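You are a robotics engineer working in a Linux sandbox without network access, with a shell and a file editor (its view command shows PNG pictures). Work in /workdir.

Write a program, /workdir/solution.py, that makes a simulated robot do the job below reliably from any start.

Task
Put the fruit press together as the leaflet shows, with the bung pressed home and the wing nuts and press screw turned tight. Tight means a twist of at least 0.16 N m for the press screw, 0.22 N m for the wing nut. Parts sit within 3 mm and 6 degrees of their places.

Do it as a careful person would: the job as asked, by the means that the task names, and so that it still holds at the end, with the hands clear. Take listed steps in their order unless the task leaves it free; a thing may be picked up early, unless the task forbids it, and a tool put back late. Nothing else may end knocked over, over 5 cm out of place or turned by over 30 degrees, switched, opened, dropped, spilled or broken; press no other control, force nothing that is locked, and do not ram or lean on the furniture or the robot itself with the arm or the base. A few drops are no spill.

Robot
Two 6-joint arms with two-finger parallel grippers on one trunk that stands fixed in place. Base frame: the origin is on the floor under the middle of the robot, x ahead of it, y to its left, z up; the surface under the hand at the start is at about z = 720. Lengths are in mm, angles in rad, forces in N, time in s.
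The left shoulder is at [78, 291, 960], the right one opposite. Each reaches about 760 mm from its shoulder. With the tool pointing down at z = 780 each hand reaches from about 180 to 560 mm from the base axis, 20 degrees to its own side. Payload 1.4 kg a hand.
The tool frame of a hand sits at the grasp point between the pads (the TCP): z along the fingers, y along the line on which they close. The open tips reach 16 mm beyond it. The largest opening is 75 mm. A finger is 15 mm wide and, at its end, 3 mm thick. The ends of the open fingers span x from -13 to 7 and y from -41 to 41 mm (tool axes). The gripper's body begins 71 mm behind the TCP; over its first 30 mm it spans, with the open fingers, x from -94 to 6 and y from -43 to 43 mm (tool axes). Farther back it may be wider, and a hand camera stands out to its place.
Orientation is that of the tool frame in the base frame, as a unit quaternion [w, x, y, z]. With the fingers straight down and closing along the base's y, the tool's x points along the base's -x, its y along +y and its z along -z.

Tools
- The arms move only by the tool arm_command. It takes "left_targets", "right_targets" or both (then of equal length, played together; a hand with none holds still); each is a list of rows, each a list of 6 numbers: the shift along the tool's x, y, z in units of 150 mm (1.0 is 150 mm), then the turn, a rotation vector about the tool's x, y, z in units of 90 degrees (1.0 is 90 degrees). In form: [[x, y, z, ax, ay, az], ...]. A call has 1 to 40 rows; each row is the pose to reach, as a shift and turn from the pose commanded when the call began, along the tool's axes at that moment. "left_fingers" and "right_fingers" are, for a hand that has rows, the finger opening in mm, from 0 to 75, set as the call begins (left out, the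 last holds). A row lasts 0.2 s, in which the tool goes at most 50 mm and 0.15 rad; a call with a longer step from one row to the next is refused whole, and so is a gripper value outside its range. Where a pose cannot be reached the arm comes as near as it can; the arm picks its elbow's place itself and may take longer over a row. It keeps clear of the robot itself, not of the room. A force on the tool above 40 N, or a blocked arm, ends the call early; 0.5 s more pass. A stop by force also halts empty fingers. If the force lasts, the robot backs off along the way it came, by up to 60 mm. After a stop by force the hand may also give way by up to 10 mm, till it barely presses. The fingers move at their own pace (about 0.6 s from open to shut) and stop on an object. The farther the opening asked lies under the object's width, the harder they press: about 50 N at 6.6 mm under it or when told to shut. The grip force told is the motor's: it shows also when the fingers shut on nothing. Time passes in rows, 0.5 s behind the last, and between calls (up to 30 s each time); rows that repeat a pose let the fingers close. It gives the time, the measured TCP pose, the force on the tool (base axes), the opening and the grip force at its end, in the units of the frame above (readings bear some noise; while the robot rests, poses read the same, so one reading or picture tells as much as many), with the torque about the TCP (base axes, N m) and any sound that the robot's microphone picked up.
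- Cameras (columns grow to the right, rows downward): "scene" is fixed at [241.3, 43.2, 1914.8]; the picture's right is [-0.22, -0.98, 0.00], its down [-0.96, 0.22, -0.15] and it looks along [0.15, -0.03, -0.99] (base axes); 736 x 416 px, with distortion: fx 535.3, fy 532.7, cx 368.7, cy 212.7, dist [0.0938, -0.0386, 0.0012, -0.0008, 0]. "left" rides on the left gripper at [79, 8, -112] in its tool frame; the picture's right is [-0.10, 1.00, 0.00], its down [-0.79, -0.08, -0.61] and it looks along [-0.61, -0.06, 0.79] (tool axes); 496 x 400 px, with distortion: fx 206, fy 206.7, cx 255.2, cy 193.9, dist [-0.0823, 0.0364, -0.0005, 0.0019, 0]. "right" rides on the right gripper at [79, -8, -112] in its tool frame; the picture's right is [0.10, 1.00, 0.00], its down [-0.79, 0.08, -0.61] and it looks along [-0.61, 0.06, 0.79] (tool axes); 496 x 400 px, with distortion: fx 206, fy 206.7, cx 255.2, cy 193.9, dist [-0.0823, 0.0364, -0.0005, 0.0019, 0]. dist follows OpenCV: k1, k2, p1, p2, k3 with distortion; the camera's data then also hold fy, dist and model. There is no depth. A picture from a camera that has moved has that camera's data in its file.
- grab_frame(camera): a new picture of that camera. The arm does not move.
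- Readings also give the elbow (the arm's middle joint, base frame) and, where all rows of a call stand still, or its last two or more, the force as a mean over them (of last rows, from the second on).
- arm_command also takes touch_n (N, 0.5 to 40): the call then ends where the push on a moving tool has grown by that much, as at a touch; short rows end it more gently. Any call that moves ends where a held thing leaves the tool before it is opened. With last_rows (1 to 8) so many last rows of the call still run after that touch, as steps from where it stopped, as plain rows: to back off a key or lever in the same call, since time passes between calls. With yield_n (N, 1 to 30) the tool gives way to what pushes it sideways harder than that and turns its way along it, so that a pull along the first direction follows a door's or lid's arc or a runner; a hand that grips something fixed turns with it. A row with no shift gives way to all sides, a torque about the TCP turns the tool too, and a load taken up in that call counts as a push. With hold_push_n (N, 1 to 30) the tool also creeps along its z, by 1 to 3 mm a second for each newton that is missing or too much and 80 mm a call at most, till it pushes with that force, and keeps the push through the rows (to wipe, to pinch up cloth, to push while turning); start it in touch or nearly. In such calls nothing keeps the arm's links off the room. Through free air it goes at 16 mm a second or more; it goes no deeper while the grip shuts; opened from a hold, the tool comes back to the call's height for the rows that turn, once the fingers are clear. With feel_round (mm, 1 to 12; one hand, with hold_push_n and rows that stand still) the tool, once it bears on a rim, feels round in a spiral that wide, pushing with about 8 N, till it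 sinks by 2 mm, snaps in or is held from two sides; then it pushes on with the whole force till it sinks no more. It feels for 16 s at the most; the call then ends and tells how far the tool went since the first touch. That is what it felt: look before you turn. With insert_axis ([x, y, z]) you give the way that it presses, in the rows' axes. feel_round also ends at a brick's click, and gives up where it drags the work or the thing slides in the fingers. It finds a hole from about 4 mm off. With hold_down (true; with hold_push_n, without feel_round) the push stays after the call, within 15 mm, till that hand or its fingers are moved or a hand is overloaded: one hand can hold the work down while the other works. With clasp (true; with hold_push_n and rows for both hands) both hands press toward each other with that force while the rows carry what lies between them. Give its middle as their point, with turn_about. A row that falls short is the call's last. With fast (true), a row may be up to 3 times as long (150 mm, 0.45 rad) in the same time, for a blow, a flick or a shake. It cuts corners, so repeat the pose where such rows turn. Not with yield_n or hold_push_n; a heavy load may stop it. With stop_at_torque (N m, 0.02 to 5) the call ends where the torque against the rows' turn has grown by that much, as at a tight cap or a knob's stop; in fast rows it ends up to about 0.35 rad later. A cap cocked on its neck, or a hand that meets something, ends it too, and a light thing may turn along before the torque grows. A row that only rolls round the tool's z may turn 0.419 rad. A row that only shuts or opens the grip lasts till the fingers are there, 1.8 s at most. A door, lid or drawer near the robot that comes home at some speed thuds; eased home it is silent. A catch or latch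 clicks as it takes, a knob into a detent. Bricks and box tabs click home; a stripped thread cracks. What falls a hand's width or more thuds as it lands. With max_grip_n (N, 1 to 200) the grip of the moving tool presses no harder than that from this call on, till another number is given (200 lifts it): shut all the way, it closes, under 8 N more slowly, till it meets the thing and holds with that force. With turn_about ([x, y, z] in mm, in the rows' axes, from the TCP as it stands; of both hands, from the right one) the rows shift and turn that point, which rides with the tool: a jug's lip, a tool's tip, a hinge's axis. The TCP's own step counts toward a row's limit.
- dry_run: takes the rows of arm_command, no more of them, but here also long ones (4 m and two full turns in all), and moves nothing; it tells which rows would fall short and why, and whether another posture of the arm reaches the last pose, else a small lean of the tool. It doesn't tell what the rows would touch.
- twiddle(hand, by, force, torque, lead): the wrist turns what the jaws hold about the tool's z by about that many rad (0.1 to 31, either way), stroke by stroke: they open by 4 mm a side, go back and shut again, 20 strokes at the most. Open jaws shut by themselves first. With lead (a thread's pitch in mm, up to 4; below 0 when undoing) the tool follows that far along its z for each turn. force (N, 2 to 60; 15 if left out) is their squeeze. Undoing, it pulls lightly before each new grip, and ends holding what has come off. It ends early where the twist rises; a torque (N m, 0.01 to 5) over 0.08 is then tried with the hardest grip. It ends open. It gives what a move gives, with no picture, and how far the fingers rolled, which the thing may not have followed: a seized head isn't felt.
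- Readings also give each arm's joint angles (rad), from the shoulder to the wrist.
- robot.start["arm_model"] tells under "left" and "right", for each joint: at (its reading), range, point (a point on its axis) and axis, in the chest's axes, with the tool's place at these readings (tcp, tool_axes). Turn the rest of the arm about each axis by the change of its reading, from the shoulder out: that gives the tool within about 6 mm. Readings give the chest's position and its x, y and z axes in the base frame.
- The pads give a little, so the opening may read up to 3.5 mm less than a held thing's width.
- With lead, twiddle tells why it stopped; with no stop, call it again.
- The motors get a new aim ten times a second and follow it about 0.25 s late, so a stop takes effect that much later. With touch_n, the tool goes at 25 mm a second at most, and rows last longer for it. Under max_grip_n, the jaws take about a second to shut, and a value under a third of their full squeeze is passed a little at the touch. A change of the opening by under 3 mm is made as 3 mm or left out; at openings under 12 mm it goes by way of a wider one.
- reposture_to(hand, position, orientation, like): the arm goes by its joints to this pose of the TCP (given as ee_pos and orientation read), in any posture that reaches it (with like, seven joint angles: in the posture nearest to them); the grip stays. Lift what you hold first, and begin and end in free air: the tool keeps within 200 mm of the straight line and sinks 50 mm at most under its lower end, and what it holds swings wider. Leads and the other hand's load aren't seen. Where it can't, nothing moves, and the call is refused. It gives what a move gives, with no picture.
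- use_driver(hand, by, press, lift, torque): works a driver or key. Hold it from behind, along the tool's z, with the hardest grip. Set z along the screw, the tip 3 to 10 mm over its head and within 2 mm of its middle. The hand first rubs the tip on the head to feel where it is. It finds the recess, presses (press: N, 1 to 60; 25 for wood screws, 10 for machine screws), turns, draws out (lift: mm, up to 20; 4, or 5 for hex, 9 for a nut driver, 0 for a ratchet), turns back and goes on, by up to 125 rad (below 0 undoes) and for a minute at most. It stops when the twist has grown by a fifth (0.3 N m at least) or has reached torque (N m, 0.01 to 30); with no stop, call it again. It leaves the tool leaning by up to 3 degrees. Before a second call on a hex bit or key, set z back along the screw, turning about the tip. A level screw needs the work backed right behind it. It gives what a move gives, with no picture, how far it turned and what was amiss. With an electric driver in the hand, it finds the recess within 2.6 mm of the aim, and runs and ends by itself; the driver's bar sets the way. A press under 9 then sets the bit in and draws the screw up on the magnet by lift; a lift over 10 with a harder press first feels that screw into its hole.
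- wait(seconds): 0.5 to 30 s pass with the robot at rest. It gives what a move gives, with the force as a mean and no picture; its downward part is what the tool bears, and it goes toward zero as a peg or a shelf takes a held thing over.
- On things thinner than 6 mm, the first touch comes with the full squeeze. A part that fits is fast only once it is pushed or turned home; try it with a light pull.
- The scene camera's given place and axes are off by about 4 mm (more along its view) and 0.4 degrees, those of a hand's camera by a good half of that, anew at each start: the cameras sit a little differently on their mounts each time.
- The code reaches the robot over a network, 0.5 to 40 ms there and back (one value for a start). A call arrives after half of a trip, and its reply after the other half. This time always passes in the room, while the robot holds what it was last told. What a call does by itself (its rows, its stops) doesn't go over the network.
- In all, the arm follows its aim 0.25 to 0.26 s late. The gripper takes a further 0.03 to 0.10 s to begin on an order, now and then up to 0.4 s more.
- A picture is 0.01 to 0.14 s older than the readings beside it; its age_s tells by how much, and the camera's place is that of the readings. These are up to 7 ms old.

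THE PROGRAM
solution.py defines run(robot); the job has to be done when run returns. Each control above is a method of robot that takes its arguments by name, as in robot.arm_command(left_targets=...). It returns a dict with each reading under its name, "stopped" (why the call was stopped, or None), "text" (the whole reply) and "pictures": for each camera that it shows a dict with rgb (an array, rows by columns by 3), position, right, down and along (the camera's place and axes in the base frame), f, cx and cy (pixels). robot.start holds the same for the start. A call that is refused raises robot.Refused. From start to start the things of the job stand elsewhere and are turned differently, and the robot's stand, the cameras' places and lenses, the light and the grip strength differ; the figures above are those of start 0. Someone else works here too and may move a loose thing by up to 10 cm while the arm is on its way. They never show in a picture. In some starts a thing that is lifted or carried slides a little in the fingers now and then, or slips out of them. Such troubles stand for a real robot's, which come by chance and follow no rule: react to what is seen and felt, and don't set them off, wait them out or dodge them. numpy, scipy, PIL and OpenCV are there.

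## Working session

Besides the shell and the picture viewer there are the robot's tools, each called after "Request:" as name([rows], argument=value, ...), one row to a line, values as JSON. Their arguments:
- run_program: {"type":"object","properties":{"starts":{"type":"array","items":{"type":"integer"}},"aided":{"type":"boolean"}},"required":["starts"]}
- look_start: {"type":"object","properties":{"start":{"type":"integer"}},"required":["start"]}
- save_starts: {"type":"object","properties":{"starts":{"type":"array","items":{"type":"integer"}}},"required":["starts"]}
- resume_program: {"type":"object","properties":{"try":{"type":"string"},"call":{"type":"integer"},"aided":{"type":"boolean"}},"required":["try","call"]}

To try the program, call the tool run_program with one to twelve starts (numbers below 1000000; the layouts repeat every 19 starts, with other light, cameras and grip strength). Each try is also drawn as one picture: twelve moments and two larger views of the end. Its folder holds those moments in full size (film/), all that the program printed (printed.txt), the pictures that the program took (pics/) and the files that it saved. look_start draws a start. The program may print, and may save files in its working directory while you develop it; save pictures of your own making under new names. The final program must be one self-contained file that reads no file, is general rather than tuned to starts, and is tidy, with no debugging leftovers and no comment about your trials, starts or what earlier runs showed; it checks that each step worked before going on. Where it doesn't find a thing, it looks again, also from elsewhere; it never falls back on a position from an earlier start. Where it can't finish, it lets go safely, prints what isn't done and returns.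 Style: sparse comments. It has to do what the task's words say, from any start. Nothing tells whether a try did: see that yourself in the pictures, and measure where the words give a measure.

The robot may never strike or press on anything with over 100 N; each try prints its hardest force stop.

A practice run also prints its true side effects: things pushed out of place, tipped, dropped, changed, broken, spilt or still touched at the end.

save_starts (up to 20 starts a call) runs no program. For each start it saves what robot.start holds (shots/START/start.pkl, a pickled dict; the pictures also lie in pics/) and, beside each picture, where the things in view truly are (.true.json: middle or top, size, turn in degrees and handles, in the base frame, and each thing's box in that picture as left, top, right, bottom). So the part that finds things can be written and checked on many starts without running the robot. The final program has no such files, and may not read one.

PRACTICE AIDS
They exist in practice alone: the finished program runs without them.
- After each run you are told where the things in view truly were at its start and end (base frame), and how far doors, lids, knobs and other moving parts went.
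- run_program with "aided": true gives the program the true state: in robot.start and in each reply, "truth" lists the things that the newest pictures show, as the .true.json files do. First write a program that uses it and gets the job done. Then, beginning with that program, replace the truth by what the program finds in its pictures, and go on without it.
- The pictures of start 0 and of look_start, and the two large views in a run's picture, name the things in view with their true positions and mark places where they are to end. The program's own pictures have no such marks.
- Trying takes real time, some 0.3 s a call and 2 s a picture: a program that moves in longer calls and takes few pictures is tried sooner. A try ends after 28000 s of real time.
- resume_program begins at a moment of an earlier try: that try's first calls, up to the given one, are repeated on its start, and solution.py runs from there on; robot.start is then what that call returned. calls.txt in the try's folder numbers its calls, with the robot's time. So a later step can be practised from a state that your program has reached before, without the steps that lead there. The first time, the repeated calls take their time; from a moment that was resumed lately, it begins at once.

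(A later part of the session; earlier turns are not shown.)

```bash
cd /workdir; cat src/a_geometry.py src/b_kinematics.py src/c_shape.py
```

```text
"""Assembles the fruit press: bung, strainer, cage, staves, ram, beam, wing nuts, press screw."""
import contextlib
import itertools

import cv2
import numpy as np
from scipy.spatial import ConvexHull
from scipy.spatial.transform import Rotation

TABLE = 720.0
UP = np.array([0.0, 0.0, 1.0])


class Failed(Exception):
    """A step did not work."""


# ---------------------------------------------------------------- geometry

def turn(w):
    return Rotation.from_rotvec(w).as_matrix()


def angle_axis(R):
    return Rotation.from_matrix(R).as_rotvec()


def rx(deg):
    return turn(np.multiply.outer(np.radians(deg), [1, 0, 0]))


def ry(deg):
    return turn(np.multiply.outer(np.radians(deg), [0, 1, 0]))


def rz(deg):
    return turn(np.multiply.outer(np.radians(deg), [0, 0, 1]))


def pose(R=np.eye(3), p=(0, 0, 0)):
    M = np.zeros(np.broadcast_shapes(np.shape(R)[:-2], np.shape(p)[:-1]) + (4, 4))
    M[..., :3, :3], M[..., :3, 3], M[..., 3, 3] = R, p, 1
    return M


def shift(x=0.0, y=0.0, z=0.0):
    return pose(p=(x, y, z))


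def on_table(x, y, yaw=0.0, z=0.0):
    return pose(rz(yaw), (x, y, TABLE + z))


def inv(M):
    return np.linalg.inv(M)


def carry(M, points):
    moved = np.asarray(points, float) @ np.swapaxes(M[..., :3, :3], -1, -2)
    return moved + (M[:3, 3] if M.ndim == 2 else M[..., None, :3, 3])


def nudge(d):
    return pose(turn(d[..., 3:]), d[..., :3])


def offset(M):
    return np.concatenate([M[..., :3, 3], angle_axis(M[..., :3, :3])], -1)


def between(A, B, t):
    """The pose at the fraction t of the way from A to B."""
    return A @ nudge(np.multiply.outer(t, offset(inv(A) @ B)))


def unit(v):
    return v / np.maximum(np.linalg.norm(v, axis=-1, keepdims=True), 1e-12)


def heading(v):
    return np.degrees(np.arctan2(v[1], v[0]))


def wrap(deg, period=360.0):
    return (deg + period / 2) % period - period / 2


def slant(M):
    return np.degrees(np.arccos(np.clip(M[2, 2], -1, 1)))


def pointing(yaw, tilt):
    """Fingers down, then leaned by tilt towards the heading yaw; they close level."""
    return rz(yaw) @ ry(-tilt) @ np.diag([-1.0, 1.0, -1.0])


def ngon(r, n, start=0.0):
    a = start + np.arange(n) * 2 * np.pi / n
    return r * np.c_[np.cos(a), np.sin(a)]


def rect(w, h, x=0.0, y=0.0):
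    return np.array([[-w, -h], [w, -h], [w, h], [-w, h]]) / 2 + [x, y]


def at_height(xy, z):
    return np.c_[xy, np.full(len(xy), float(z))]


def skew(v):
    return np.cross(np.eye(3), np.asarray(v)[..., None, :])


def spaced(n):
    return (np.arange(n) + 0.5) / max(n, 1) * 0.8 + 0.1


def grid(*axes):
    return np.stack(np.meshgrid(*axes, indexing="ij"), -1).reshape(-1, len(axes))


def span(half, step):
    return np.linspace(-half, half, 2 * int(np.ceil(half / step)) + 1)


def displaced(M, d):
    """M shifted by d[:3] and turned about its origin by d[3:], in base axes."""
    return pose(turn(d[..., 3:]) @ M[:3, :3], M[:3, 3] + d[..., :3])


def displacement(A, B):
    spin = angle_axis(B[..., :3, :3] @ np.swapaxes(A[..., :3, :3], -1, -2))
    return np.concatenate([B[..., :3, 3] - A[..., :3, 3], spin], -1)


def spread(x=0.0, y=0.0, z=0.0, ax=0.0, ay=0.0, az=0.0):
    """How far a pose may be off, in mm and degrees, as the columns of a matrix."""
    sizes = np.r_[x, y, z, np.radians([ax, ay, az])]
    return np.diag(sizes)[:, sizes > 0]


def spread_about(frame, M, **sizes):
    """The spread of the pose M, given along and about the axes of another frame."""
    R, lever = frame[:3, :3], skew(M[:3, 3] - frame[:3, 3])
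    return np.block([[R, -lever @ R], [0 * R, R]]) @ spread(**sizes)


# ---------------------------------------------------------------- kinematics

JOINTS = [0, 1, 3, 4, 5, 6]
SWING_ACROSS = 1.22
UPRIGHT = np.array([0, 0, 0, 0, np.pi / 2, 0])


class Chain:
    """The arm's joints as the controller knows them."""

    def __init__(self, start, side):
        model = start["arm_model"][side]
        chest = np.round(start["chest position"], -1)
        self.zero = np.array(model["at"])[JOINTS]
        self.limits = np.array(model["range"])[JOINTS]
        self.limits[0, 1] = min(self.limits[0, 1], SWING_ACROSS)
        self.points = np.array(model["point"])[JOINTS] + chest
        self.axes = unit(np.array(model["axis"])[JOINTS])
        R = Rotation.from_matrix(np.array(model["tool_axes"]).T).as_matrix()
        self.tool = pose(R, np.array(model["tcp"]) + chest)
        self.cross = skew(self.axes)
        self.cross2 = self.cross @ self.cross
        tool, points, axes = self.frames(UPRIGHT)
        self.shoulder = np.r_[points[0, :2], points[1, 2]]
        self.hand = np.sign(axes[0, 2])
        self.lead = points[1, 0] - points[0, 0]
        self.links = np.linalg.norm(np.diff(points[1:4], axis=0), axis=1)
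        self.crook = np.arctan2(*(points[3] - points[2])[::2])
        self.neck = points[4, 2] - points[3, 2]
        self.wrist = np.array([points[3, 0] - tool[0, 3], 0, points[4, 2] - tool[2, 3], 1])

    def frames(self, q):
        """Tool pose, joint points and joint axes, for any stack of joint readings."""
        d = (np.asarray(q) - self.zero)[..., None, None]
        steps = np.eye(3) + np.sin(d) * self.cross + (1 - np.cos(d)) * self.cross2
        R, p = np.broadcast_to(np.eye(3), steps.shape[:-3] + (3, 3)), 0.0
        points, axes = [], []
        for j in range(6):
            points.append(R @ self.points[j] + p)
            axes.append(R @ self.axes[j])
            R = R @ steps[..., j, :, :]
            p = points[-1] - R @ self.points[j]
        return pose(R, p) @ self.tool, np.stack(points, -2), np.stack(axes, -2)

    def fk(self, q):
        return self.frames(q)[0]

    def jacobian(self, q, point=None):
        M, points, axes = self.frames(q)
        point = M[..., :3, 3] if point is None else point
        lever = np.cross(axes, point[..., None, :] - points)
        return np.swapaxes(np.concatenate([lever, axes], -1), -1, -2)

    def ik(self, goals):
        """Joint angles for a stack of tool poses; out of reach, the elbow is bent the wrong way."""
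        wx, wy, wz = np.moveaxis((goals @ self.wrist)[..., :3] - self.shoulder, -1, 0)
        swing = np.arctan2(wy, wx)
        c, s = np.cos(swing)[..., None], np.sin(swing)[..., None]
        out = c * goals[..., 0, :3] + s * goals[..., 1, :3]
        side = c * goals[..., 1, :3] - s * goals[..., 0, :3]
        pitch = np.arctan2(-out[..., 2], -goals[..., 2, 2]) + np.pi
        r = np.hypot(wx, wy) - self.lead - self.neck * np.sin(pitch)
        h = wz - self.neck * np.cos(pitch)
        a, b = self.links
        fold = (r * r + h * h - a * a - b * b) / (2 * a * b)
        bend = np.arccos(np.clip(fold, -1, 1))
        lift = np.arctan2(r, h) - np.arctan2(b * np.sin(bend), a + b * np.cos(bend))
        elbow = bend - self.crook - np.maximum(fold - 1, 0)
        yaw = np.pi / 2 - self.hand * np.arcsin(np.clip(side[..., 2], -1, 1))
        roll = self.hand * np.arctan2(side[..., 0], side[..., 1])
        return np.stack([self.hand * swing, lift, elbow, pitch - lift - elbow, yaw, roll], -1)

    def loads(self, q):
        """The weight of the hand and the links as a torque on each joint, N m."""
        M, points, axes = self.frames(q)
        shoulder, elbow, wrist = (points[..., j, :] for j in (1, 2, 3))
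        masses = ((0.35, (M @ (-44, 0, -165, 1))[..., :3], 6), (0.6, (M @ (-40, 0, -95, 1))[..., :3], 6),
                  (0.4, wrist, 3), (0.9, (elbow + wrist) / 2, 3), (1.3, (shoulder + elbow) / 2, 2))
        return sum(-9.81e-3 * kg * np.cross(axes, centre[..., None, :] - points)[..., 2] * (np.arange(6) < joints)
                   for kg, centre, joints in masses)


# ---------------------------------------------------------------- the parts

class Part:
    """A part's edges for the cameras, its solids that hide things, its bulk and its holds."""

    def __init__(self, name, colour, period, face, weight=0.0):
        self.name, self.colour, self.period, self.weight = name, colour, period, weight
        self.points, self.tangents, self.cones, self.solids = [], [], [], []
        self.bulk, self.holds, self.pinches, self.twists, self.pitch = [], [], [], [], 0.0
        self.alike, self.telltale = [], np.zeros((0, 3))
        self.rests = [(np.eye(4), period, face)]
        self.frame = np.eye(4)

    def line(self, a, b, n):
        a, b = carry(self.frame, [a, b])
        self.points.append(a + np.outer(spaced(n), b - a))
        self.tangents.append(np.tile(unit(b - a), (n, 1)))

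    def loop(self, corners, n):
        for a, b, k in zip(corners, np.roll(corners, -1, 0), np.resize(n, len(corners))):
            self.line(a, b, k)

    def circle(self, z, r, n, x=0.0, y=0.0):
        ring = ngon(1, n, 0.1)
        self.points.append(carry(self.frame, at_height(ring * r + [x, y], z)))
        self.tangents.append(at_height(ring[:, ::-1] * [-1, 1], 0) @ self.frame[:3, :3].T)

    def solid(self, outline, z0, z1, top=None):
        top = outline if top is None else top
        self.solids.append(carry(self.frame, np.r_[at_height(outline, z0), at_height(top, z1)]))

    def prism(self, outline, z0, z1, around, upright):
        self.solid(outline, z0, z1)
        self.loop(at_height(outline, z0), around)
        self.loop(at_height(outline, z1), around)
        for corner in outline:
            self.line([*corner, z0], [*corner, z1], upright)

    def cone(self, z0, z1, r0, r1, n, x=0.0, y=0.0):
        self.solid(ngon(r0, 16) + [x, y], z0, z1, ngon(r1, 16) + [x, y])
        if n:
            self.cones.append((*carry(self.frame, [[x, y, z0], [x, y, z1]]), r0, r1, n))

    def box(self, w, h, z0, z1, x=0.0, y=0.0, corner=0.0, wall=1e3):
        centre = self.frame @ shift(x, y, (z0 + z1) / 2)
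        self.bulk.append((centre, (w / 2, h / 2, (z1 - z0) / 2, corner, wall)))

    def drum(self, r, z0, z1, x=0.0, y=0.0, wall=1e3):
        self.box(2 * r, 2 * r, z0, z1, x, y, r, wall)

    def rod(self, r, z0, z1, n, ends, x=0.0, y=0.0):
        self.cone(z0, z1, r, r, n, x, y)
        self.drum(r, z0, z1, x, y)
        for z, k in zip((z0, z1), ends):
            if k:
                self.circle(z, r, k, x, y)

    def slab(self, w, h, z0, z1, around, upright, x=0.0, y=0.0):
        self.prism(rect(w, h, x, y), z0, z1, around, upright)
        self.box(w, h, z0, z1, x, y)

    def hold(self, centre, yaws, width, cost=0.0):
        """The pads may close on centre, along each of these headings."""
        self.holds += [(self.frame @ pose(rz(yaw - 90), centre), width, cost) for yaw in yaws]

    def rest(self, R, period, face):
        """A way to lie on the table; face is the height at which it shows most."""
        corners = np.vstack(self.solids) @ R.T
        low, high = corners.min(0), corners.max(0)
        self.rests.append((pose(R, -np.r_[(low + high)[:2] / 2, low[2]]), period, face))

    def finish(self):
        self.points, self.tangents = np.vstack(self.points), np.vstack(self.tangents)
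        self.planes = [np.unique(ConvexHull(v).equations.round(4), axis=0) for v in self.solids]
        self.centres = np.array([(v.min(0) + v.max(0)) / 2 for v in self.solids])
        self.radii = np.array([np.linalg.norm(v - c, axis=1).max() for v, c in zip(self.solids, self.centres)])
        corners = np.vstack(self.solids)
        self.corners = corners[ConvexHull(corners).vertices]
        self.middle, self.halves = (corners.min(0) + corners.max(0)) / 2, np.ptp(corners, axis=0) / 2
        self.size = np.linalg.norm(corners - self.middle, axis=1).max()
        self.small, self.slim = bool(self.size < 30), np.sort(self.halves)[1] < 12
        rng, areas = np.random.default_rng(0), np.array([ConvexHull(v).area for v in self.solids])
        picks = rng.choice(len(areas), 60, p=areas / areas.sum())
        self.spots = np.array([rng.dirichlet(np.full(len(self.solids[k]), 0.15)) @ self.solids[k] for k in picks])
        return self

    def edges(self, eye):
        """Edge points and directions, with the outlines of round parts as seen from eye."""
        points, tangents = [self.points], [self.tangents]
        for a, b, r0, r1, n in self.cones:
            z = unit(b - a)
            height = (eye - a) @ z
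            out = eye - a - height * z
            c = np.clip((r0 + (r1 - r0) * height / np.linalg.norm(b - a)) / np.linalg.norm(out), -1, 1)
            for side in (-1, 1):
                radial = c * unit(out) + side * np.sqrt(1 - c * c) * np.cross(z, unit(out))
                p, q = a + r0 * radial, b + r1 * radial
                points.append(p + np.outer(spaced(n), q - p))
                tangents.append(np.tile(unit(q - p), (n, 1)))
        return np.vstack(points), np.vstack(tangents)

    def hides(self, eye, points):
        sight = points - eye
        near = pierced(sight, self.centres - eye, self.radii)
        hidden = np.zeros(len(points), bool)
        for k in np.flatnonzero(near.any(0)):
            rays, planes = np.flatnonzero(near[:, k] & ~hidden), self.planes[k]
            rate = sight[rays] @ planes[:, :3].T
            t = -(planes[:, :3] @ eye + planes[:, 3] + 0.3) / np.where(np.abs(rate) < 1e-9, 1e-9, rate)
            enter = np.where(rate <= -1e-9, t, 0).max(1, initial=0)
            hidden[rays] = enter < np.where(rate > -1e-9, t, 1).min(1, initial=1)
        return hidden


def pierced(sight, centres, radii):
    """Which lines of sight from the origin pass through which balls."""
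    along = np.clip(unit(sight) @ centres.T, 0, np.linalg.norm(sight, axis=1)[:, None])
    return (centres ** 2).sum(1) + along * (along - 2 * unit(sight) @ centres.T) < radii ** 2


FLOOR, SHOULDER, BEAM_TOP, STUD_TOP = 26.0, 154.0, 169.5, 188.0
POST, PIN, DRAIN = 100.0, 73.0, -76.4
SLOTS = [pose(rz(15 + 30 * k)) @ shift(56) for k in range(12)]
POCKETS = [shift(44 * i, 42 * j, 4) for i in (-1, 0, 1) for j in (1.5, 0.5, -0.5, -1.5)]
AROUND = np.arange(0, 180, 15)


def make_base():
    base = Part("base", "steel", 360, 30)
    base.rod(92.4, 19, FLOOR, 0, (48, 0))
    base.circle(37.5, 92.4, 48)
    base.circle(37.5, 88.7, 48)
    base.drum(92.4, 18, 37.5, wall=4)
    outer, inner = ngon(92.4, 24), ngon(88.7, 24)
    for k in range(24):
        base.solid(np.array([outer[k], outer[k - 1], inner[k], inner[k - 1]]), FLOOR, 37.5)
    base.circle(FLOOR, 6.5, 16, x=DRAIN)
    for y in (-PIN, 0, PIN):
        base.rod(3.1, FLOOR, FLOOR + 17, 3, (0, 0), y=y)
    for side in (-1, 1):
        base.rod(7, 16.5, SHOULDER, 16, (0, 8), y=side * POST)
        base.cone(SHOULDER, STUD_TOP - 4, 4, 4, 5, y=side * POST)
        base.cone(STUD_TOP - 4, STUD_TOP, 4, 2.5, 1, y=side * POST)
        base.circle(STUD_TOP, 2.5, 6, y=side * POST)
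        base.drum(4, SHOULDER, STUD_TOP, y=side * POST)
        base.slab(46, 49.5, 0, 16.5, 6, 2, y=side * 94.75)
    base.slab(176, 41, 0, 15.5, [0, 6], 2)
    return base.finish()


def make_leaflet():
    leaflet = Part("leaflet", "cream", 360, 0)
    leaflet.frame = pose(ry(30))
    leaflet.loop(np.array([[0, -210, 0], [0, 210, 0], [0, 210, 297], [0, -210, 297.0]]), [24, 16])
    for y, z in grid(np.arange(-175, 176, 70), [0, 100, 200]):
        leaflet.solid(rect(2, 76, 1, y), z - 4, z + 100)
    leaflet.box(60, 426, 0, 300, 28)
    return leaflet.finish()


def make_rack():
    rack = Part("rack", "brown", 180, 29)
    rack.slab(131.6, 175.7, 0, 29, 16, 3)
    return rack.finish()


def make_block():
    block = Part("block", "brown", 90, 45)
    block.slab(51.6, 51.6, 0, 50, 6, 5)
    block.circle(50, 7.3, 8)
    return block.finish()


def make_stave():
    stave = Part("stave", "wood", 180, 50)
    stave.slab(10, 20, 2, 96, [0, 2], 8)
    for z0, z1 in ((96, 98), (2, 0)):
        stave.solid(rect(10, 20), z0, z1, rect(7, 17))
        stave.loop(at_height(rect(7, 17), z1), [2, 5])
    stave.box(7, 17, 0, 98)
    stave.hold((0, 0, 88), [90], 20)
    stave.hold((0, 0, 88), [0], 10)
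    for x in (-2.5, 2.5):
        stave.hold((x, 0, 86), [90], 20, 0.5)
    stave.rests = []
    stave.rest(ry(90), 180, 9)
    stave.rest(rx(90), 180, 15)
    return stave.finish()


def make_beam():
    beam = Part("cross beam", "red", 180, 14, 2.6)
    beam.slab(232, 32, 0, 15.5, [24, 4], 2)
    beam.rod(14.1, 15.5, 26, 1, (0, 20))
    beam.circle(26, 7.2, 12)
    for x in (-POST, POST):
        beam.circle(15.5, 4.6, 12, x=x)
    beam.hold((0, 0, 10), [90], 32)
    beam.pinches = [(shift(x, 0, 10), 32, abs(x) / 50) for x in (-85, -65, -45, -25, 25, 45, 65, 85)]
    return beam.finish()


def make_cage():
    cage = Part("basket cage", "red", 180, 45, 2.6)
    slope = np.tan(np.radians(15))
    rib = np.array([[50.5, 10.7], [61.4, 10.7]])
    rib = np.r_[rib, (rib[::-1] * [1, -1]) @ rz(30)[:2, :2].T]
    for k in range(12):
        cage.frame = pose(rz(15 + 30 * k))
        for z0, z1 in ((0, 13), (59.7, 72)):
            cage.solid(rib, z0, z1)
            for a, b in ((47, 50.5), (61.4, 65.1)):
                cage.solid(np.array([[a, -a * slope], [a, a * slope], [b, b * slope], [b, -b * slope]]), z0, z1)
            for r, z in itertools.product((47, 65.1), (z0, z1)):
                cage.line([r, -r * slope, z], [r, r * slope, z], 2)
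            cage.loop(at_height(rect(10.9, 21.4, 55.95), z1 - 0.5), [1, 2])
        if k % 3 == 2:
            cage.prism(rib, 13, 59.7, 0, 4)
        cage.hold((56, 0, 66), [0], 18.1)
    cage.frame, cage.alike = np.eye(4), list(pose(rz([30, 60, 90, 120, 150])))
    cage.drum(66.5, 0, 72, wall=19.5)
    for x in (-PIN, PIN):
        cage.rod(9, 0, 6, 0, (12, 12), x=x)
        cage.circle(6, 4.5, 12, x=x)
    lug = at_height(ngon(6.8, 12)[[-3, -2, -1, 0, 1, 2, 3]] + [PIN, 0], 6.5)
    cage.telltale = np.r_[lug, lug * [-1, -1, 1]]
    return cage.finish()


def make_strainer():
    strainer = Part("strainer disc", "steel", 0, 4, 0.8)
    strainer.rod(45.3, 0, 3.4, 0, (0, 48))
    strainer.rod(17, 3.4, 20, 3, (20, 20))
    strainer.circle(20, 3.8, 10)
    strainer.hold((0, 0, 14), AROUND, 34)
    return strainer.finish()


def make_ram():
    ram = Part("press ram", "wood", 0, 15, 1.0)
    ram.rod(45.4, 0, 15.6, 2, (40, 40))
    ram.rod(14.8, 15.6, 88, 10, (0, 20))
    ram.hold((0, 0, 76), AROUND, 29.6)
    return ram.finish()


def make_bung():
    bung = Part("bung", "cream", 0, 12)
    profile = ((0, 4.8), (1.5, 6.1), (7.2, 6.1), (7.3, 9), (11, 9), (14.7, 7.2), (21.6, 7.2), (25.4, 9), (31.6, 9))
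    for ((z0, r0), (z1, r1)), n in zip(zip(profile, profile[1:]), (0, 3, 0, 2, 2, 3, 2, 3)):
        bung.cone(z0, z1, r0, r1, n)
    for z, r, n in ((0, 4.8, 10), (7.2, 9, 14), (31.6, 8.6, 14)):
        bung.circle(z, r, n)
    bung.drum(6.1, 0, 7.2)
    bung.drum(9, 7.2, 31.6)
    bung.hold((0, 0, 27.5), AROUND, 18)
    bung.rests, bung.alike = [], [pose(rx(180), z * UP) for z in (31.6, 38.8)]
    bung.rest(ry(90), 360, 11)
    return bung.finish()


def make_nut():
    nut = Part("wing nut", "brass", 180, 12)
    nut.rod(8.4, 0, 11, 3, (14, 14))
    nut.circle(0, 4.5, 8)
    nut.circle(11, 4.5, 8)
    wing = np.array([[9, 0.5], [20, 11], [20, 18], [17, 21], [12, 19.3], [7, 10.5]])
    for yaw in (0, 180):
        nut.frame = pose(rz(yaw) @ rx(90))
        nut.prism(wing, -1.8, 1.8, [5, 3, 2, 3, 4, 0], 0)
        nut.box(11, 16, -1.8, 1.8, 14.5, 13)
    nut.frame = np.eye(4)
    nut.hold((0, 0, 14.5), [0], 40)
    nut.hold((0, 0, 14.5), [-15, 15], 39.6, 0.6)
    nut.alike = list(pose(rz([-30, -15, 15, 30])))
    nut.twists, nut.pitch = [(pose(rz(90), 15 * UP), 40), (shift(z=9), 16.8)], 1.25
    nut.rest(rx(90), 360, 10)
    return nut.finish()


def make_screw():
    screw = Part("press screw", "black", 180, 96, 1.0)
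    screw.rod(4.7, 0, 24, 8, (8, 0))
    screw.rod(6, 24, 80, 6, (0, 0))
    screw.rod(10.8, 80, 102, 4, (16, 16))
    screw.hold((0, 0, 92), [90], 21.6)
    screw.twists, screw.pitch = [(shift(z=92), 21.6)], 3.0
    for yaw in (0, 180):
        screw.frame = pose(rz(yaw) @ ry(90), (0, 0, 92.4))
        screw.rod(6.4, 10, 42, 8, (0, 10))
    screw.frame = np.eye(4)
    return screw.finish()


class Thing:
    """A part in the room. It may ride on another thing or in a hand."""

    def __init__(self, part, local=None, holder=None):
        self.part, self.local, self.holder = part, local, holder
        self.last_seen = self.last_place = self.taken_from = None
        self.sought = False

    @property
    def found(self):
        return self.local is not None and (not isinstance(self.holder, Thing) or self.holder.found)

    @property
    def pose(self):
        return self.local if self.holder is None else self.holder.pose @ self.local

    @property
    def resting(self):
        """Its pose, or the one from which it was taken."""
        return self.taken_from.where if isinstance(self.holder, Arm) else self.pose

    @property
    def middle(self):
        return carry(self.pose, self.part.middle)

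    @property
    def corners(self):
        return carry(self.pose, self.part.corners)

    def put(self, where, holder=None):
        self.holder = holder
        self.local = where if holder is None else inv(holder.pose) @ where

    def lose(self):
        self.last_seen, self.last_place = self.middle, (self.local, self.holder)
        self.local, self.holder, self.sought = None, None, False

    def rides(self, other):
        return self is other or isinstance(self.holder, Thing) and self.holder.rides(other)
```

```bash
cd /workdir; cat src/d_arm.py src/f_plan.py
```

```text
# ---------------------------------------------------------------- the arms

STIFFNESS = np.array([80.0, 80.0, 80.0, 9.5, 9.5, 9.5])
FRICTION = np.radians([0.38, 0.42, 0.42, 0.61, 0.68, 0.65])
# Angles for each N m of load: the friction that it adds, and by how much the motors overbear it.
RUB = np.radians([0.107, 0.107, 0.107, 0.55, 0.8, 0.7])
YIELD = np.radians([0, 0.018, 0.035, 0.05, 0.64, 0])
TRAIL = np.radians([0.2, 0.07, 0.03, 0.04, 0.1, 0.06])
PLAY = np.radians([0, 0, 0, 0.13, 0.12, 0.2])
FLEX = np.radians([0, 0, 0, 0.42, 0, 0])
DROOP = np.radians([0, 0.3, 0.1, 0, 0, 0])


def finger_balls():
    """x, y, z and radius, with y from the pad."""
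    balls = []
    for z in (14.5, 11, 7, 3, -2, -8, -15, -24, -35, -47):
        r = np.interp(-z, [-16, 0, 20, 40, 55], [2.6, 5, 12, 20, 26]) / 2
        far = np.interp(-z, [-16, 0, 18, 35, 48], [-5, -15, -35, -60, -94])
        n = min(int((8 - far) / (2 * r)) + 1, 5)
        balls += [(x, r, z, r) for x in np.linspace(far + r, 8 - r, n)]
    return np.array(balls)


FINGER = np.r_[finger_balls(), [(x, 17, -68, 15) for x in (-80, -55, -30, -5)]]
PALM = np.array([(x, y, -74, 15) for x in (-80, -55, -30, -5) for y in (-32, -11, 11, 32)]
                + [(-44, 0, z, 33) for z in (-105, -130, -155)])


def camera_pose(picture):
    axes = np.array([picture["right"], picture["down"], picture["along"]]).T
    return pose(Rotation.from_matrix(axes).as_matrix(), picture["position"])


class Mount:
    """The fixed camera's error of place, learnt from what it sees."""

    jitter = spread(0.05, 0.05, 0.05, 0.003, 0.003, 0.003)
    correction = np.eye(4)

    def __init__(self, picture):
        self.side = "scene"
        self.given = camera_pose(picture)
        self.errors, self.tone = np.zeros(6), None
        self.doubt = np.diag(np.r_[4, 4, 6, np.radians([0.3] * 3)] ** 2)

    def camera(self, q, errors):
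        return displaced(self.given, errors)


class Arm:
    """An arm with soft joints. Its errors of stand, joints and camera are learnt from its pictures."""

    jitter = spread(0.8, 0.8, 0.8, 0.12, 0.12, 0.12)

    def __init__(self, robot, side):
        self.robot, self.side = robot, side
        self.sign = 1 if side == "left" else -1
        self.chain = Chain(robot.start, side)
        self.errors, self.doubt = np.radians(-0.75) * np.eye(17)[4], self.first_doubt()
        self.way, self.slack, self.sag = np.zeros(6), np.zeros(6), np.zeros(6)
        self.friction, self.heard = FRICTION.copy(), []
        self.note(robot.start)
        self.aim = self.motors.copy()
        self.lens = inv(self.chain.fk(self.motors)) @ camera_pose(robot.start["pictures"][side])
        x, y, z = self.lens[:3, 3]
        self.stalk = np.array([(s * x, y, z - 9, 8) for s in (0, 0.2, 0.4, 0.6, 0.8)] + [(x + 8, y, z - 9, 17)])
        self.correction = np.eye(4)
        self.cargo, self.held_gap = None, 0.0
        self.aligned, self.tone, self.other = False, None, None

    def first_doubt(self):
        """The covariance of the errors. Their shifts of the tool cancel where it stands ahead of the shoulder."""
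        ahead, angles = np.array([430.0, 0, -110]), [5, 8, 9, 10]
        levers = self.chain.jacobian(self.chain.ik(pose(pointing(0, 0), self.chain.shoulder + ahead)))[:3]
        sizes = np.r_[2, 2, 2.5, np.radians([0.35, 0.35, 0.35, 0.15, 0.25, 2.4, 1.6, 2.6]), 2, 2, 2, np.radians([0.15] * 3)]
        causes = np.diag(sizes)
        causes[:3, angles] = -np.c_[np.cross(UP, ahead), levers[:, 3:]] * sizes[angles]
        return causes @ causes.T

    def note(self, reply):
        q = np.array(reply[self.side + "_joint angles"])[JOINTS]
        J, rounding = self.chain.jacobian(q)[:3], reply[self.side + "_ee_pos"] - self.chain.fk(q)[:3, 3]
        self.motors = q + J.T @ np.linalg.solve(J @ J.T + 5e3 * np.eye(3), rounding)
        self.gap, self.squeeze = reply[self.side + "_finger_gap"], reply[self.side + "_gripper_force"]
        self.force = np.array(reply.get(self.side + "_mean force", reply[self.side + "_contact_force"]))
        self.torque = np.array(reply[self.side + "_ft_torque"])
        self.heard += [reply["heard"]] if reply.get("heard") else []

    @property
    def q(self):
        return self.motors - TRAIL * self.slack

    @property
    def pose(self):
        return self.tool(self.q)

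    @property
    def foot(self):
        """The middle of the underside of the held thing, in the tool frame."""
        return self.cargo.local[:3, 3]

    def stand(self, errors):
        centre = pose(p=self.chain.shoulder)
        return centre @ nudge(errors[:6]) @ inv(centre)

    def bend(self, q, errors):
        load = self.chain.loads(q)
        return np.r_[0, errors[6:11]] + DROOP + FLEX * load + PLAY * np.tanh(load / 0.05)

    def camera(self, q, errors):
        return self.stand(errors) @ self.chain.fk(q + self.bend(q, errors)) @ self.lens @ nudge(errors[11:])

    def tool(self, q):
        return self.correction @ self.stand(self.errors) @ self.chain.fk(q + self.bend(q, self.errors))

    def solve(self, goals, exact=True):
        links = self.chain.ik(inv(self.correction @ self.stand(self.errors)) @ goals)
        q = links - np.r_[0, self.errors[6:11]]
        for _ in range(2 * exact):
            q = links - self.bend(q, self.errors)
        return q

    def elbow_room(self, q):
        """How far the elbow is from nearly straight, both as it reads and as it really is."""
        swing, bend = self.chain.hand * q[..., 0], q[..., 2] + self.chain.crook
        farther = (self.errors[0] * np.cos(swing) + self.errors[1] * np.sin(swing)) * (1 / self.chain.links).sum()
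        return np.minimum(bend, np.arccos(np.clip(np.cos(bend) + farther, -1, 1))) - 0.18

    def margin(self, q):
        """The least angle left to a joint's end."""
        low, high = self.chain.limits.T
        return np.minimum(np.minimum(q - low, high - q).min(-1), self.elbow_room(q))

    def hand_balls(self, gap):
        """Balls that fill the hand, in the tool frame, for one or more openings."""
        half = np.asarray(gap, float)[..., None, None] / 2
        finger = FINGER + half * [0, 1, 0, 0]
        fixed = np.broadcast_to(np.r_[PALM, self.stalk], finger.shape[:-2] + (len(PALM) + len(self.stalk), 4))
        return np.concatenate([finger, finger * [1, -1, 1, 1], fixed], -2)

    def link_balls(self, q):
        points = carry(self.stand(self.errors), self.chain.frames(q)[1])
        shoulder, elbow, wrist, yaw, roll = (points[..., j, :] for j in range(1, 6))
        centres = [a + t * (b - a) for a, b in ((shoulder, elbow), (elbow, wrist)) for t in (0.2, 0.4, 0.6, 0.8, 1)]
        centres = np.stack(centres + [(wrist + yaw) / 2, yaw, roll], -2)
        return np.concatenate([centres, np.full(centres.shape[:-1] + (1,), 42.0)], -1)

    def balls(self, q, gap, tools=None):
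        hand = self.hand_balls(gap)
        centres = carry(self.tool(q) if tools is None else tools, hand[..., :3])
        radii = np.broadcast_to(hand[..., 3:], centres.shape[:-1] + (1,))
        return np.concatenate([np.concatenate([centres, radii], -1), self.link_balls(q)], -2)

    def send(self, aims, fingers=None, **options):
        """Plays joint aims as rows."""
        poses = [self.chain.fk(self.aim)]
        for goal in self.chain.fk(np.array(aims)):
            step = offset(inv(poses[-1]) @ goal)
            n = int(max(np.linalg.norm(step[:3]) / 48, np.linalg.norm(step[3:]) / 0.145)) + 1
            poses += list(between(poses[-1], goal, np.arange(1, n + 1) / n))
        if fingers is not None:
            options[self.side + "_fingers"] = float(np.clip(fingers, 0, 75))
        for i in range(0, len(poses) - 1, 40):
            rows = offset(inv(poses[i]) @ np.array(poses[i + 1:i + 41])) / np.repeat([150, np.pi / 2], 3)
            try:
                reply = self.robot.arm_command(**{self.side + "_targets": rows.tolist()}, **options)
            except self.robot.Refused:
                reply = {"stopped": True}
            if reply["stopped"] or any("reach" in key for key in reply):
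                self.reset()
                self.other.reset()
                raise Failed("the arm was stopped")
            self.note(reply)
        self.aim = np.array(aims[-1])

    def reset(self):
        """A stop drops the aims of both arms. This gives the arm a known aim again, where it is."""
        self.note(self.robot.wait(seconds=0.5))
        self.aim, self.way = self.motors.copy(), np.zeros(6)
        here = self.chain.fk(self.aim)
        with contextlib.suppress(self.robot.Refused):
            self.note(self.robot.reposture_to(
                hand=self.side, position=here[:3, 3].tolist(), like=np.insert(self.aim, 2, 0).tolist(),
                orientation=np.roll(Rotation.from_matrix(here[:3, :3]).as_quat(), 1).tolist()))

    def strain(self, path, point, force):
        """By how much the joints' aims must lead for a point of the tool to bear on something."""
        levers = self.chain.jacobian(path, carry(self.chain.fk(path), [point])[:, 0])
        return (1e-3 * np.asarray(force)[..., None] * levers[:, :3]).sum(1) / STIFFNESS

    def follow(self, path, push=None, free=True, rest=1, **options):
        """Goes through joint poses, one a row, leading the joints by their friction, the load and the push."""
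        path = np.array(path)
        strain = self.strain(path, *push) if push else np.zeros_like(path)
        if self.cargo:
            strain += self.strain(path, carry(self.cargo.local, self.cargo.part.middle), self.cargo.part.weight * UP)
        path, strain = (np.r_[rows, [rows[-1]] * rest] for rows in (path, strain))
        before, loads = self.motors, self.chain.loads(path)
        aims = path + self.sag + strain - YIELD * loads
        leads = self.friction + TRAIL + RUB * np.abs(strain * STIFFNESS - loads)
        for aim, lead, step in zip(aims, leads, np.diff(path, axis=0, prepend=[self.q])):
            self.way = np.clip(self.way + step / 0.001, -1, 1)
            aim += self.way * lead
        recent = np.r_[[self.q], path][-rest - 6:]
        travelled = np.abs(recent[-1] - recent[0]) > 0.015
        self.send(aims, **options)
        self.slack = np.where(travelled, self.way, np.clip(self.slack + (self.motors - before) / TRAIL, -1, 1))
        dbg_weigh(self, path, travelled, free)
        if free:
            short = np.clip(path[-1] - self.q, -0.015, 0.015) * (np.abs(self.way) > 0.99)
            self.sag = np.clip(0.9 * self.sag + 0.3 * short, -0.012, 0.012)
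            self.friction += 0.06 * travelled * self.way * short

    def sweep(self, corners, pace=40.0, **options):
        """Goes through corners in joint space, easing in and out."""
        corners = np.array([self.q, *corners])
        fine = np.vstack([np.linspace(a, b, 12, endpoint=False) for a, b in zip(corners, corners[1:])] + [corners[-1:]])
        poses = self.chain.fk(fine)
        steps = offset(inv(poses[:-1]) @ poses[1:])
        rows = np.maximum(np.linalg.norm(steps[:, :3], axis=1), 300 * np.linalg.norm(steps[:, 3:], axis=1)) / pace
        length = np.r_[0, np.cumsum(rows + 1e-9)]
        n = int(length[-1] + 2.5)
        speed = np.minimum(1, np.minimum((np.arange(n) + 1) / 2, (n - np.arange(n)) / 3.5))
        marks = np.cumsum(speed) / speed.sum() * length[-1]
        self.follow(np.transpose([np.interp(marks, length, joint) for joint in fine.T]), **options)

    def line(self, goal, pace=12.0, **options):
        """Goes straight to the goal, but keeps within reach."""
        n = 4 + int(6 * np.linalg.norm(displacement(self.pose, goal)[3:]))
        poses = between(self.pose, goal, np.arange(1, n + 1) / n)
        inward = unit((self.chain.shoulder - goal[:3, 3]) * [1, 1, 0])
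        for _ in range(80):
            path = self.solve(poses)
            far = self.elbow_room(path) < 0.03
            if not far.any():
                break
            poses[far, :3, 3] += inward
        self.sweep(np.clip(path, *self.chain.limits.T), pace, **options)

    def miss(self, goal, point=(0, 0, 0)):
        return carry(goal, point) - carry(self.pose, point)

    def settle(self, goal, within=0.8, point=(0, 0, 0), tries=4, free=True):
        """Creeps on till the point of the tool is where the goal has it."""
        for _ in range(tries):
            error = np.r_[self.miss(goal, point), displacement(self.pose, goal)[3:]] * np.repeat([1, 80], 3)
            if np.linalg.norm(error[:2]) < within and np.abs(error[2:]).max() < 2 * within:
                return
            J = self.chain.jacobian(self.q, carry(self.pose, point)) * np.repeat([1, 80], 3)[:, None]
            options = []
            for used in itertools.product((False, True), repeat=6):
                step = np.zeros(6)
                step[list(used)] = np.linalg.lstsq(J[:, list(used)], error, rcond=None)[0]
                left = ((error - J @ step) ** 2 @ [1, 1, 0.25, 1, 1, 1]
                        + (0.002 * J[:, list(used)]).T ** 2 @ [1, 1, 0.25, 1, 1, 1] @ np.ones(sum(used)))
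                options.append((left, step))
            step = min(options, key=lambda option: option[0])[1]
            if not step.any():
                return
            self.way[step == 0] *= 0.5
            self.follow([self.q + step], free=free, rest=2)

    def relax(self, fingers=None, **options):
        """Takes the spring out of the joints."""
        self.way = np.zeros(6)
        self.send([self.motors + self.sag - YIELD * self.chain.loads(self.q)] * 2, fingers, **options)

    def fingers(self, opening, **options):
        self.send([self.aim], opening, **options)


# ---------------------------------------------------------------- planning

# Where on the pads a part is taken (tool x and z), and what that costs.
BITES = ((-2, 3, 0.0), (0, 8, 0.15), (3, 11.5, 0.5), (0, 11.5, 0.5))
NO_WAY = 1e3
ABOVE_ALL = TABLE + 135
NEAR_EDGE = 300.0
SPARE, PINCH_SPARE = 14.0, 9.0


def fingertips(gap):
    """The corners of the fingers' ends and of the gripper's body, in the tool frame."""
    half = np.asarray(gap, float)[..., None, None] / 2
    corners = np.array([[8, 2, 16], [-5, 2, 16], [-94, 26, -48.0]]) + half * [0, 1, 0]
    return np.concatenate([corners, corners * [1, -1, 1]], -2)


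def grasps_of(part, holds, room, arm):
    """All ways to take a part by these holds: tool poses in its frame, widths and costs."""
    poses, widths, costs = [], [], []
    spins = pose(pointing(0, np.arange(-180, 180, 5.0)))
    for (frame, width, cost), flip, (x, z, extra) in itertools.product(holds, (0, 180), BITES):
        ways = frame @ pose(rz(flip)) @ spins @ shift(-x, 0, -z)
        hand = arm.hand_balls(width + 10)
        balls = np.concatenate([carry(ways, hand[:, :3]), np.tile(hand[:, 3:], (len(ways), 1, 1))], -1)
        ways = ways[room.clearance(balls, [Thing(part, np.eye(4))], 3, floor=False) > 2.5]
        poses += list(ways)
        widths += [width] * len(ways)
        costs += [cost + extra] * len(ways)
    return np.array(poses), np.array(widths), np.array(costs)


def pinches_of(thing):
    """Ways to pinch a slim thing anyhow as it lies, also with the hand leaned sideways."""
    yaw, lean, tilt = grid(np.arange(0, 360, 7.5), (-30, -20, -10, 0, 10, 20, 30), np.arange(-30, 60, 5)).T
    points = (carry(thing.pose, np.r_[thing.part.corners, thing.part.points]) - thing.middle) @ rz(yaw)
    points *= np.abs(points[..., :1]) < 22
    low, high = points.min(1), points.max(1)
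    widths, centres = (high - low)[:, 1], thing.middle + (rz(yaw) @ (low + high)[..., None])[..., 0] / 2
    tools = pose(rz(yaw) @ rx(lean) @ pointing(0, tilt), centres) @ shift(-1.5, 0, -11.5)
    lift = thing.corners[:, 2].min() + 2 - carry(tools, fingertips(widths + PINCH_SPARE))[..., 2].min(1)
    tools[:, 2, 3] += np.maximum(lift, 0)
    costs, usable = (widths - widths.min()) / 25 + (lean / 40) ** 2 + np.maximum(lift, 0) / 6, (lift < 7) & (widths < 62)
    return inv(thing.pose) @ tools[usable], widths[usable], costs[usable]


class Stop:
    """A pose in which a part is put down or taken up. It is reached from above, the last way (entry) in touch."""

    def __init__(self, local, on=None, entry=0.0, lands=None, cost=0.0, spare=8.0, peek=None):
        self.local, self.on, self.entry, self.cost, self.spare = local, on, entry, cost, spare
        self.lands, self.peek = lands, peek

    @property
    def where(self):
        return self.local if self.on is None else self.on.pose @ self.local

    def holds(self, thing):
        """Whether the thing is here already."""
        if not thing.found or self.on is None or thing.holder is not self.on:
            return False
        error = (thing.pose - (self.where if self.lands is None else self.lands))[:3, 3]
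        return np.linalg.norm(error[:2]) < 2 and error[2] < 3 and slant(thing.pose) < 5

    @property
    def rise(self):
        return max(self.entry + 24, ABOVE_ALL - self.where[2, 3])


class Planner:
    def __init__(self, room):
        self.room, self.grasps, self.shunned = room, {}, []
        trunk = Part("trunk", None, 0, 0)
        trunk.slab(300, 800, 0, 215, 0, 0, x=12)
        self.fixtures = [Thing(trunk.finish(), on_table(0, 0))]

    def obstacles(self, *apart):
        return [thing for thing in self.room.known() if thing not in apart] + self.fixtures

    def clearance(self, arm, q, gap):
        """How far the arm and its load keep from all things, and from the height to which any loose thing reaches."""
        balls = arm.balls(q, gap)[..., :-13, :]
        links = arm.link_balls(q)[..., 5:, :]
        if arm.cargo:
            part = arm.cargo.part
            points = carry(arm.tool(q) @ arm.cargo.local, np.r_[part.corners, part.spots])
            balls = np.concatenate([balls, np.concatenate([points, 0 * points[..., :1]], -1)], -2)
        balls = np.concatenate([balls, links], -2)
        above = (balls[..., 2] - balls[..., 3]).min(-1) - ABOVE_ALL + 45
        return np.minimum(self.room.clearance(balls, self.obstacles(arm.cargo), 30.0), above)

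    def route(self, arm, goal, gap):
        """Corners of a way in joint space that keeps off everything."""
        start, lift = arm.q, np.array([0, -1, 0, 1, 0, 0.0])
        low, high = arm.chain.limits.T + [[0.08], [-0.08]]
        rooms = self.clearance(arm, np.array([start, goal]), gap)
        ends = arm.chain.fk(np.array([start, goal]))

        def clear(corners, most):
            for a, b in zip([start, *corners], corners):
                path = np.linspace(a, b, int(np.abs(b - a).max() / 0.05) + 3)
                apart = np.linalg.norm(arm.chain.fk(path)[:, None, :2, 3] - ends[:, :2, 3], axis=-1)
                need = np.minimum((rooms - 2 + 0.15 * apart).min(1), most)
                if (self.clearance(arm, path, gap) < need).any():
                    return False
            return True

        def length(corners):
            return np.linalg.norm(np.diff([start, *corners], axis=0) * [3, 3, 2, 1, 1, 0.7], axis=1).sum()

        def climbs(q):
            straight = arm.chain.ik(pose(p=np.outer([40, 80, 120], UP)) @ arm.chain.fk(q))
            steps = [[]] + [list(straight[:k + 1]) for k in np.flatnonzero(arm.margin(straight) > 0.03)]
            return steps + [way + [np.clip([q, *way][-1] + by * lift, low, high)] for way in steps[:3] for by in (0.12, 0.3)]

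        rng, ups, downs = np.random.default_rng(0), climbs(start), [way[::-1] + [goal] for way in climbs(goal)]
        ways = sorted((up + down for up in ups for down in downs), key=length)
        middles = np.clip((start + goal) / 2 + 0.35 * lift + rng.normal(0, [0.25, 0.25, 0.3, 0.4, 0.3, 0.5], (120, 6)), low, high)
        ways += sorted((ups[rng.integers(len(ups))] + [q] + downs[rng.integers(len(downs))]
                        for q in middles[middles[:, 2] > 0.5]), key=length)
        for most, corners in itertools.product((22, 10), ways):
            if clear(corners, most):
                return corners
        raise Failed("no free way for the arm")

    def way_out(self, thing):
        """The least shift along the table after which the thing can be lifted past what overhangs it."""
        points, others = carry(thing.pose, thing.part.points), self.obstacles(thing)
        if thing.holder is None:
            for distance in (0, 8, 16, 24, 32, 40):
                shifts = at_height(ngon(distance, 12), 0)
                lifts = (points + shifts[:, None])[:, None] + np.outer(np.arange(3, 45, 8), UP)[:, None]
                rooms = [self.room.room_at(lift.reshape(-1, 3), others) for lift in lifts[:12 if distance else 1]]
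                if max(rooms) > (3 if distance else 0):
                    return shifts[np.argmax(rooms)]
        return np.zeros(3)

    def roomier(self, thing):
        """A place close by with more room, to which the thing can be slid."""
        points, others = carry(thing.pose, thing.part.points), self.obstacles(thing)
        least, options = min(self.room.room_at(points, others) - 1, 3), []
        for direction in at_height(ngon(1, 12), 0):
            for distance in range(5, 41, 5):
                room = self.room.room_at(points + distance * direction, others)
                if room < least or thing.middle[0] + distance * direction[0] < NEAR_EDGE:
                    break
                options.append((min(room, 25) - 0.1 * distance, distance * direction))
        return [Stop(pose(p=way) @ thing.pose) for _, way in sorted(options, key=lambda option: -option[0])[:2]]

    def free_places(self, thing, lie, step=45, keep_off=()):
        """For each turn of the thing, lying so, its poses on the open table that suit the one arm, the other and both."""
        spots = at_height(grid(np.arange(NEAR_EDGE + 20, 520, 20), np.arange(-330, 471, 20)), TABLE + 20)
        reaches = np.array([np.abs(np.linalg.norm((spots - arm.chain.shoulder)[:, :2], axis=1) - 340) for arm in self.room.arms])
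        lie = pose(p=-np.r_[carry(lie, thing.part.middle)[:2], carry(lie, thing.part.corners)[:, 2].min()]) @ lie
        bulk = thing.part.middle + grid(*(span(half, 30) for half in thing.part.halves))
        footprint, places = np.unique((carry(lie, bulk) * [1, 1, 0]).round(), axis=0), []
        for yaw in range(0, 360, step):
            points = spots[:, None] + footprint @ rz(yaw).T
            rooms = self.room.clearance(np.dstack([points, 0 * points[..., 0]]), self.obstacles(thing), 95, floor=False)
            usable = (rooms > 25) & (points[..., 0].min(1) > NEAR_EDGE)
            for point in keep_off:
                usable &= np.linalg.norm((points - point)[..., :2], axis=2).min(1) > 170
            best = {np.argmax(np.where(usable, rooms - 0.3 * reach, -NO_WAY)) for reach in (*reaches, reaches.max(0))}
            places += [on_table(*spots[k, :2], yaw) @ lie for k in best if usable[k]]
        return places

    def set_downs(self, thing, keep_off=()):
        return [Stop(place) for place in self.free_places(thing, thing.resting, 45, keep_off)]

    def lay_downs(self, thing):
        return [Stop(place, spare=12) for place in self.free_places(thing, thing.part.rests[-1][0], 30)]

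    def reach_cost(self, arm, tools, rise):
        cost = 0.0
        for height in (0, rise):
            margin = arm.margin(arm.solve(shift(z=height) @ tools, exact=False))
            cost = np.maximum(cost, np.where(margin < 0.07, NO_WAY, 4 * np.maximum(0.35 - margin, 0) ** 2 / 0.35))
        return cost

    def crowd_cost(self, arm, tools, gaps, stop, apart, least=0.8):
        """What the nearness of other things costs on the way straight up from these tool poses, and for the view."""
        cost = np.zeros(len(tools))
        for height in np.r_[0, np.arange(12, stop.rise + 20, 25).clip(None, stop.rise)]:
            open_ = np.flatnonzero(cost < NO_WAY)
            if len(open_):
                lifted = shift(z=height) @ tools[open_]
                balls = arm.balls(arm.solve(lifted, exact=False), gaps[open_], lifted)
                room = self.room.clearance(np.delete(balls, np.s_[-13:-8], 1), self.obstacles(*apart), 20, floor=False)
                floor = (balls[..., 2] - balls[..., 3]).min(1) - TABLE
                price = 1.5 * (1 - room / 20) ** 3 + np.maximum(1 - floor / 4, 0)
                cost[open_] = np.maximum(cost[open_], np.where((room < least) | (floor < 2 * least - 1.6), NO_WAY, price))
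        ahead = carry(shift(z=25) @ tools @ arm.lens, [[0, 0, 30]])
        view = self.room.clearance(np.dstack([ahead, 0 * ahead[..., 0]]), self.obstacles(*apart), 45, floor=False)
        return cost + 1.5 * (1 - view / 45)

    def plan(self, thing, goals, middles=(), taste=None, rough=False):
        """The first carry of the cheapest chain of carries: its cost, arm, grasp, width and where it ends."""
        part, arms, pinched = thing.part, self.room.arms, rough and thing.part.slim
        if (part, rough) not in self.grasps:
            self.grasps[part, rough] = grasps_of(part, part.holds + part.pinches * rough, self.room, arms[0])
        poses, widths, costs = pinches_of(thing) if pinched else self.grasps[part, rough]
        holder = thing.holder if thing.holder in arms else None
        if holder:
            poses, widths, costs = np.r_[poses, [inv(thing.local)]], np.r_[widths, holder.gap + 2], np.r_[costs, 0]
        n = len(poses)
        stops = [Stop(thing.pose, spare=PINCH_SPARE if pinched else SPARE), *middles, *goals]
        ends = np.arange(len(stops)) > len(middles)
        puts = [stop.where for stop in stops]
        takes = [where if stop.lands is None else stop.lands for stop, where in zip(stops, puts)]
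        edge = np.array([[8, 0, 16, 1], [-5, 0, 16, 1], [-94, 0, -48, 1], [100, 0, -125, 1.0]]).T

        def first_guess(where, stop):
            tools = where @ poses
            above = (tools[:, 2] @ edge).min(1) > TABLE - 0.5
            cost = np.full((len(arms), n), NO_WAY)
            for row, arm in zip(cost, arms):
                row[above] = self.reach_cost(arm, tools[above], stop.rise)
                for tool in [tool for user, tool in self.shunned if user is arm]:
                    near = np.linalg.norm(tools[:, :3, 3] - tool[:3, 3], axis=1) < 20
                    row += 0.7 * near * ((tools[:, :3, :3] * tool[:3, :3]).sum((1, 2)) > 2.9)
            return cost.ravel()

        table = np.full((2, len(stops), len(arms) * n), NO_WAY)
        for i, stop in enumerate(stops):
            if i:
                table[1, i] = first_guess(puts[i], stop) + stop.cost
            if i and not ends[i]:
                table[0, i] = table[1, i] - stop.cost if stop.lands is None else first_guess(takes[i], stop)
            elif i and taste:
                table[1, i] += np.concatenate([taste(arm, puts[i] @ poses) for arm in arms])
        if not holder:
            table[0, 0] = first_guess(takes[0], stops[0])
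        checked = table >= NO_WAY
        if holder:
            table[0, 1:, n - 1::n] = NO_WAY
            table[0, 0, arms.index(holder) * n + n - 1] = 0
        holding = np.tile(costs, len(arms)) + 2.0
        for _ in range(400):
            reached, chains = np.where(np.arange(len(stops)), NO_WAY, 0.0), []
            for _ in range(3 if middles else 1):
                lifted = reached[:, None] + table[0]
                held = lifted.min(0) + holding
                total = held + table[1]
                reached = total.min(1)
                chains.append((np.where(ends, reached, 2 * NO_WAY), total, lifted))
            last = int(np.argmin([chain[0].min() for chain in chains]))
            cost, i = chains[last][0].min(), chains[last][0].argmin()
            if cost >= NO_WAY:
                return None
            sure = True
            for _, total, lifted in chains[last::-1]:
                g, end = total[i].argmin(), i
                i = lifted[:, g].argmin()
                merit = lifted[i] + holding + table[1, end]
                for side, row in ((0, i), (1, end)):
                    if not checked[side, row, g]:
                        sure = False
                        batch = np.argsort(np.where(checked[side, row], 2 * NO_WAY, merit))[:120]
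                        batch = batch[~checked[side, row, batch] & (merit[batch] < NO_WAY)]
                        checked[side, row, batch] = True
                        for k, arm in enumerate(arms):
                            own = batch[batch // n == k]
                            tools = (takes, puts)[side][row] @ poses[own % n]
                            gaps = widths[own % n] + (stops[row].spare if side else stops[0].spare)
                            table[side, row, own] += self.crowd_cost(arm, tools, gaps, stops[row], [thing])
            if sure:
                dbg("plan", thing.part.name, float(cost), "carries", last + 1, arms[g // n], "tilts", tilt_of(takes[0] @ poses[g % n]), tilt_of(puts[end] @ poses[g % n]), "width", widths[g % n], "to", puts[end])
                return cost, arms[g // n], poses[g % n], widths[g % n], stops[end]
        return None
```

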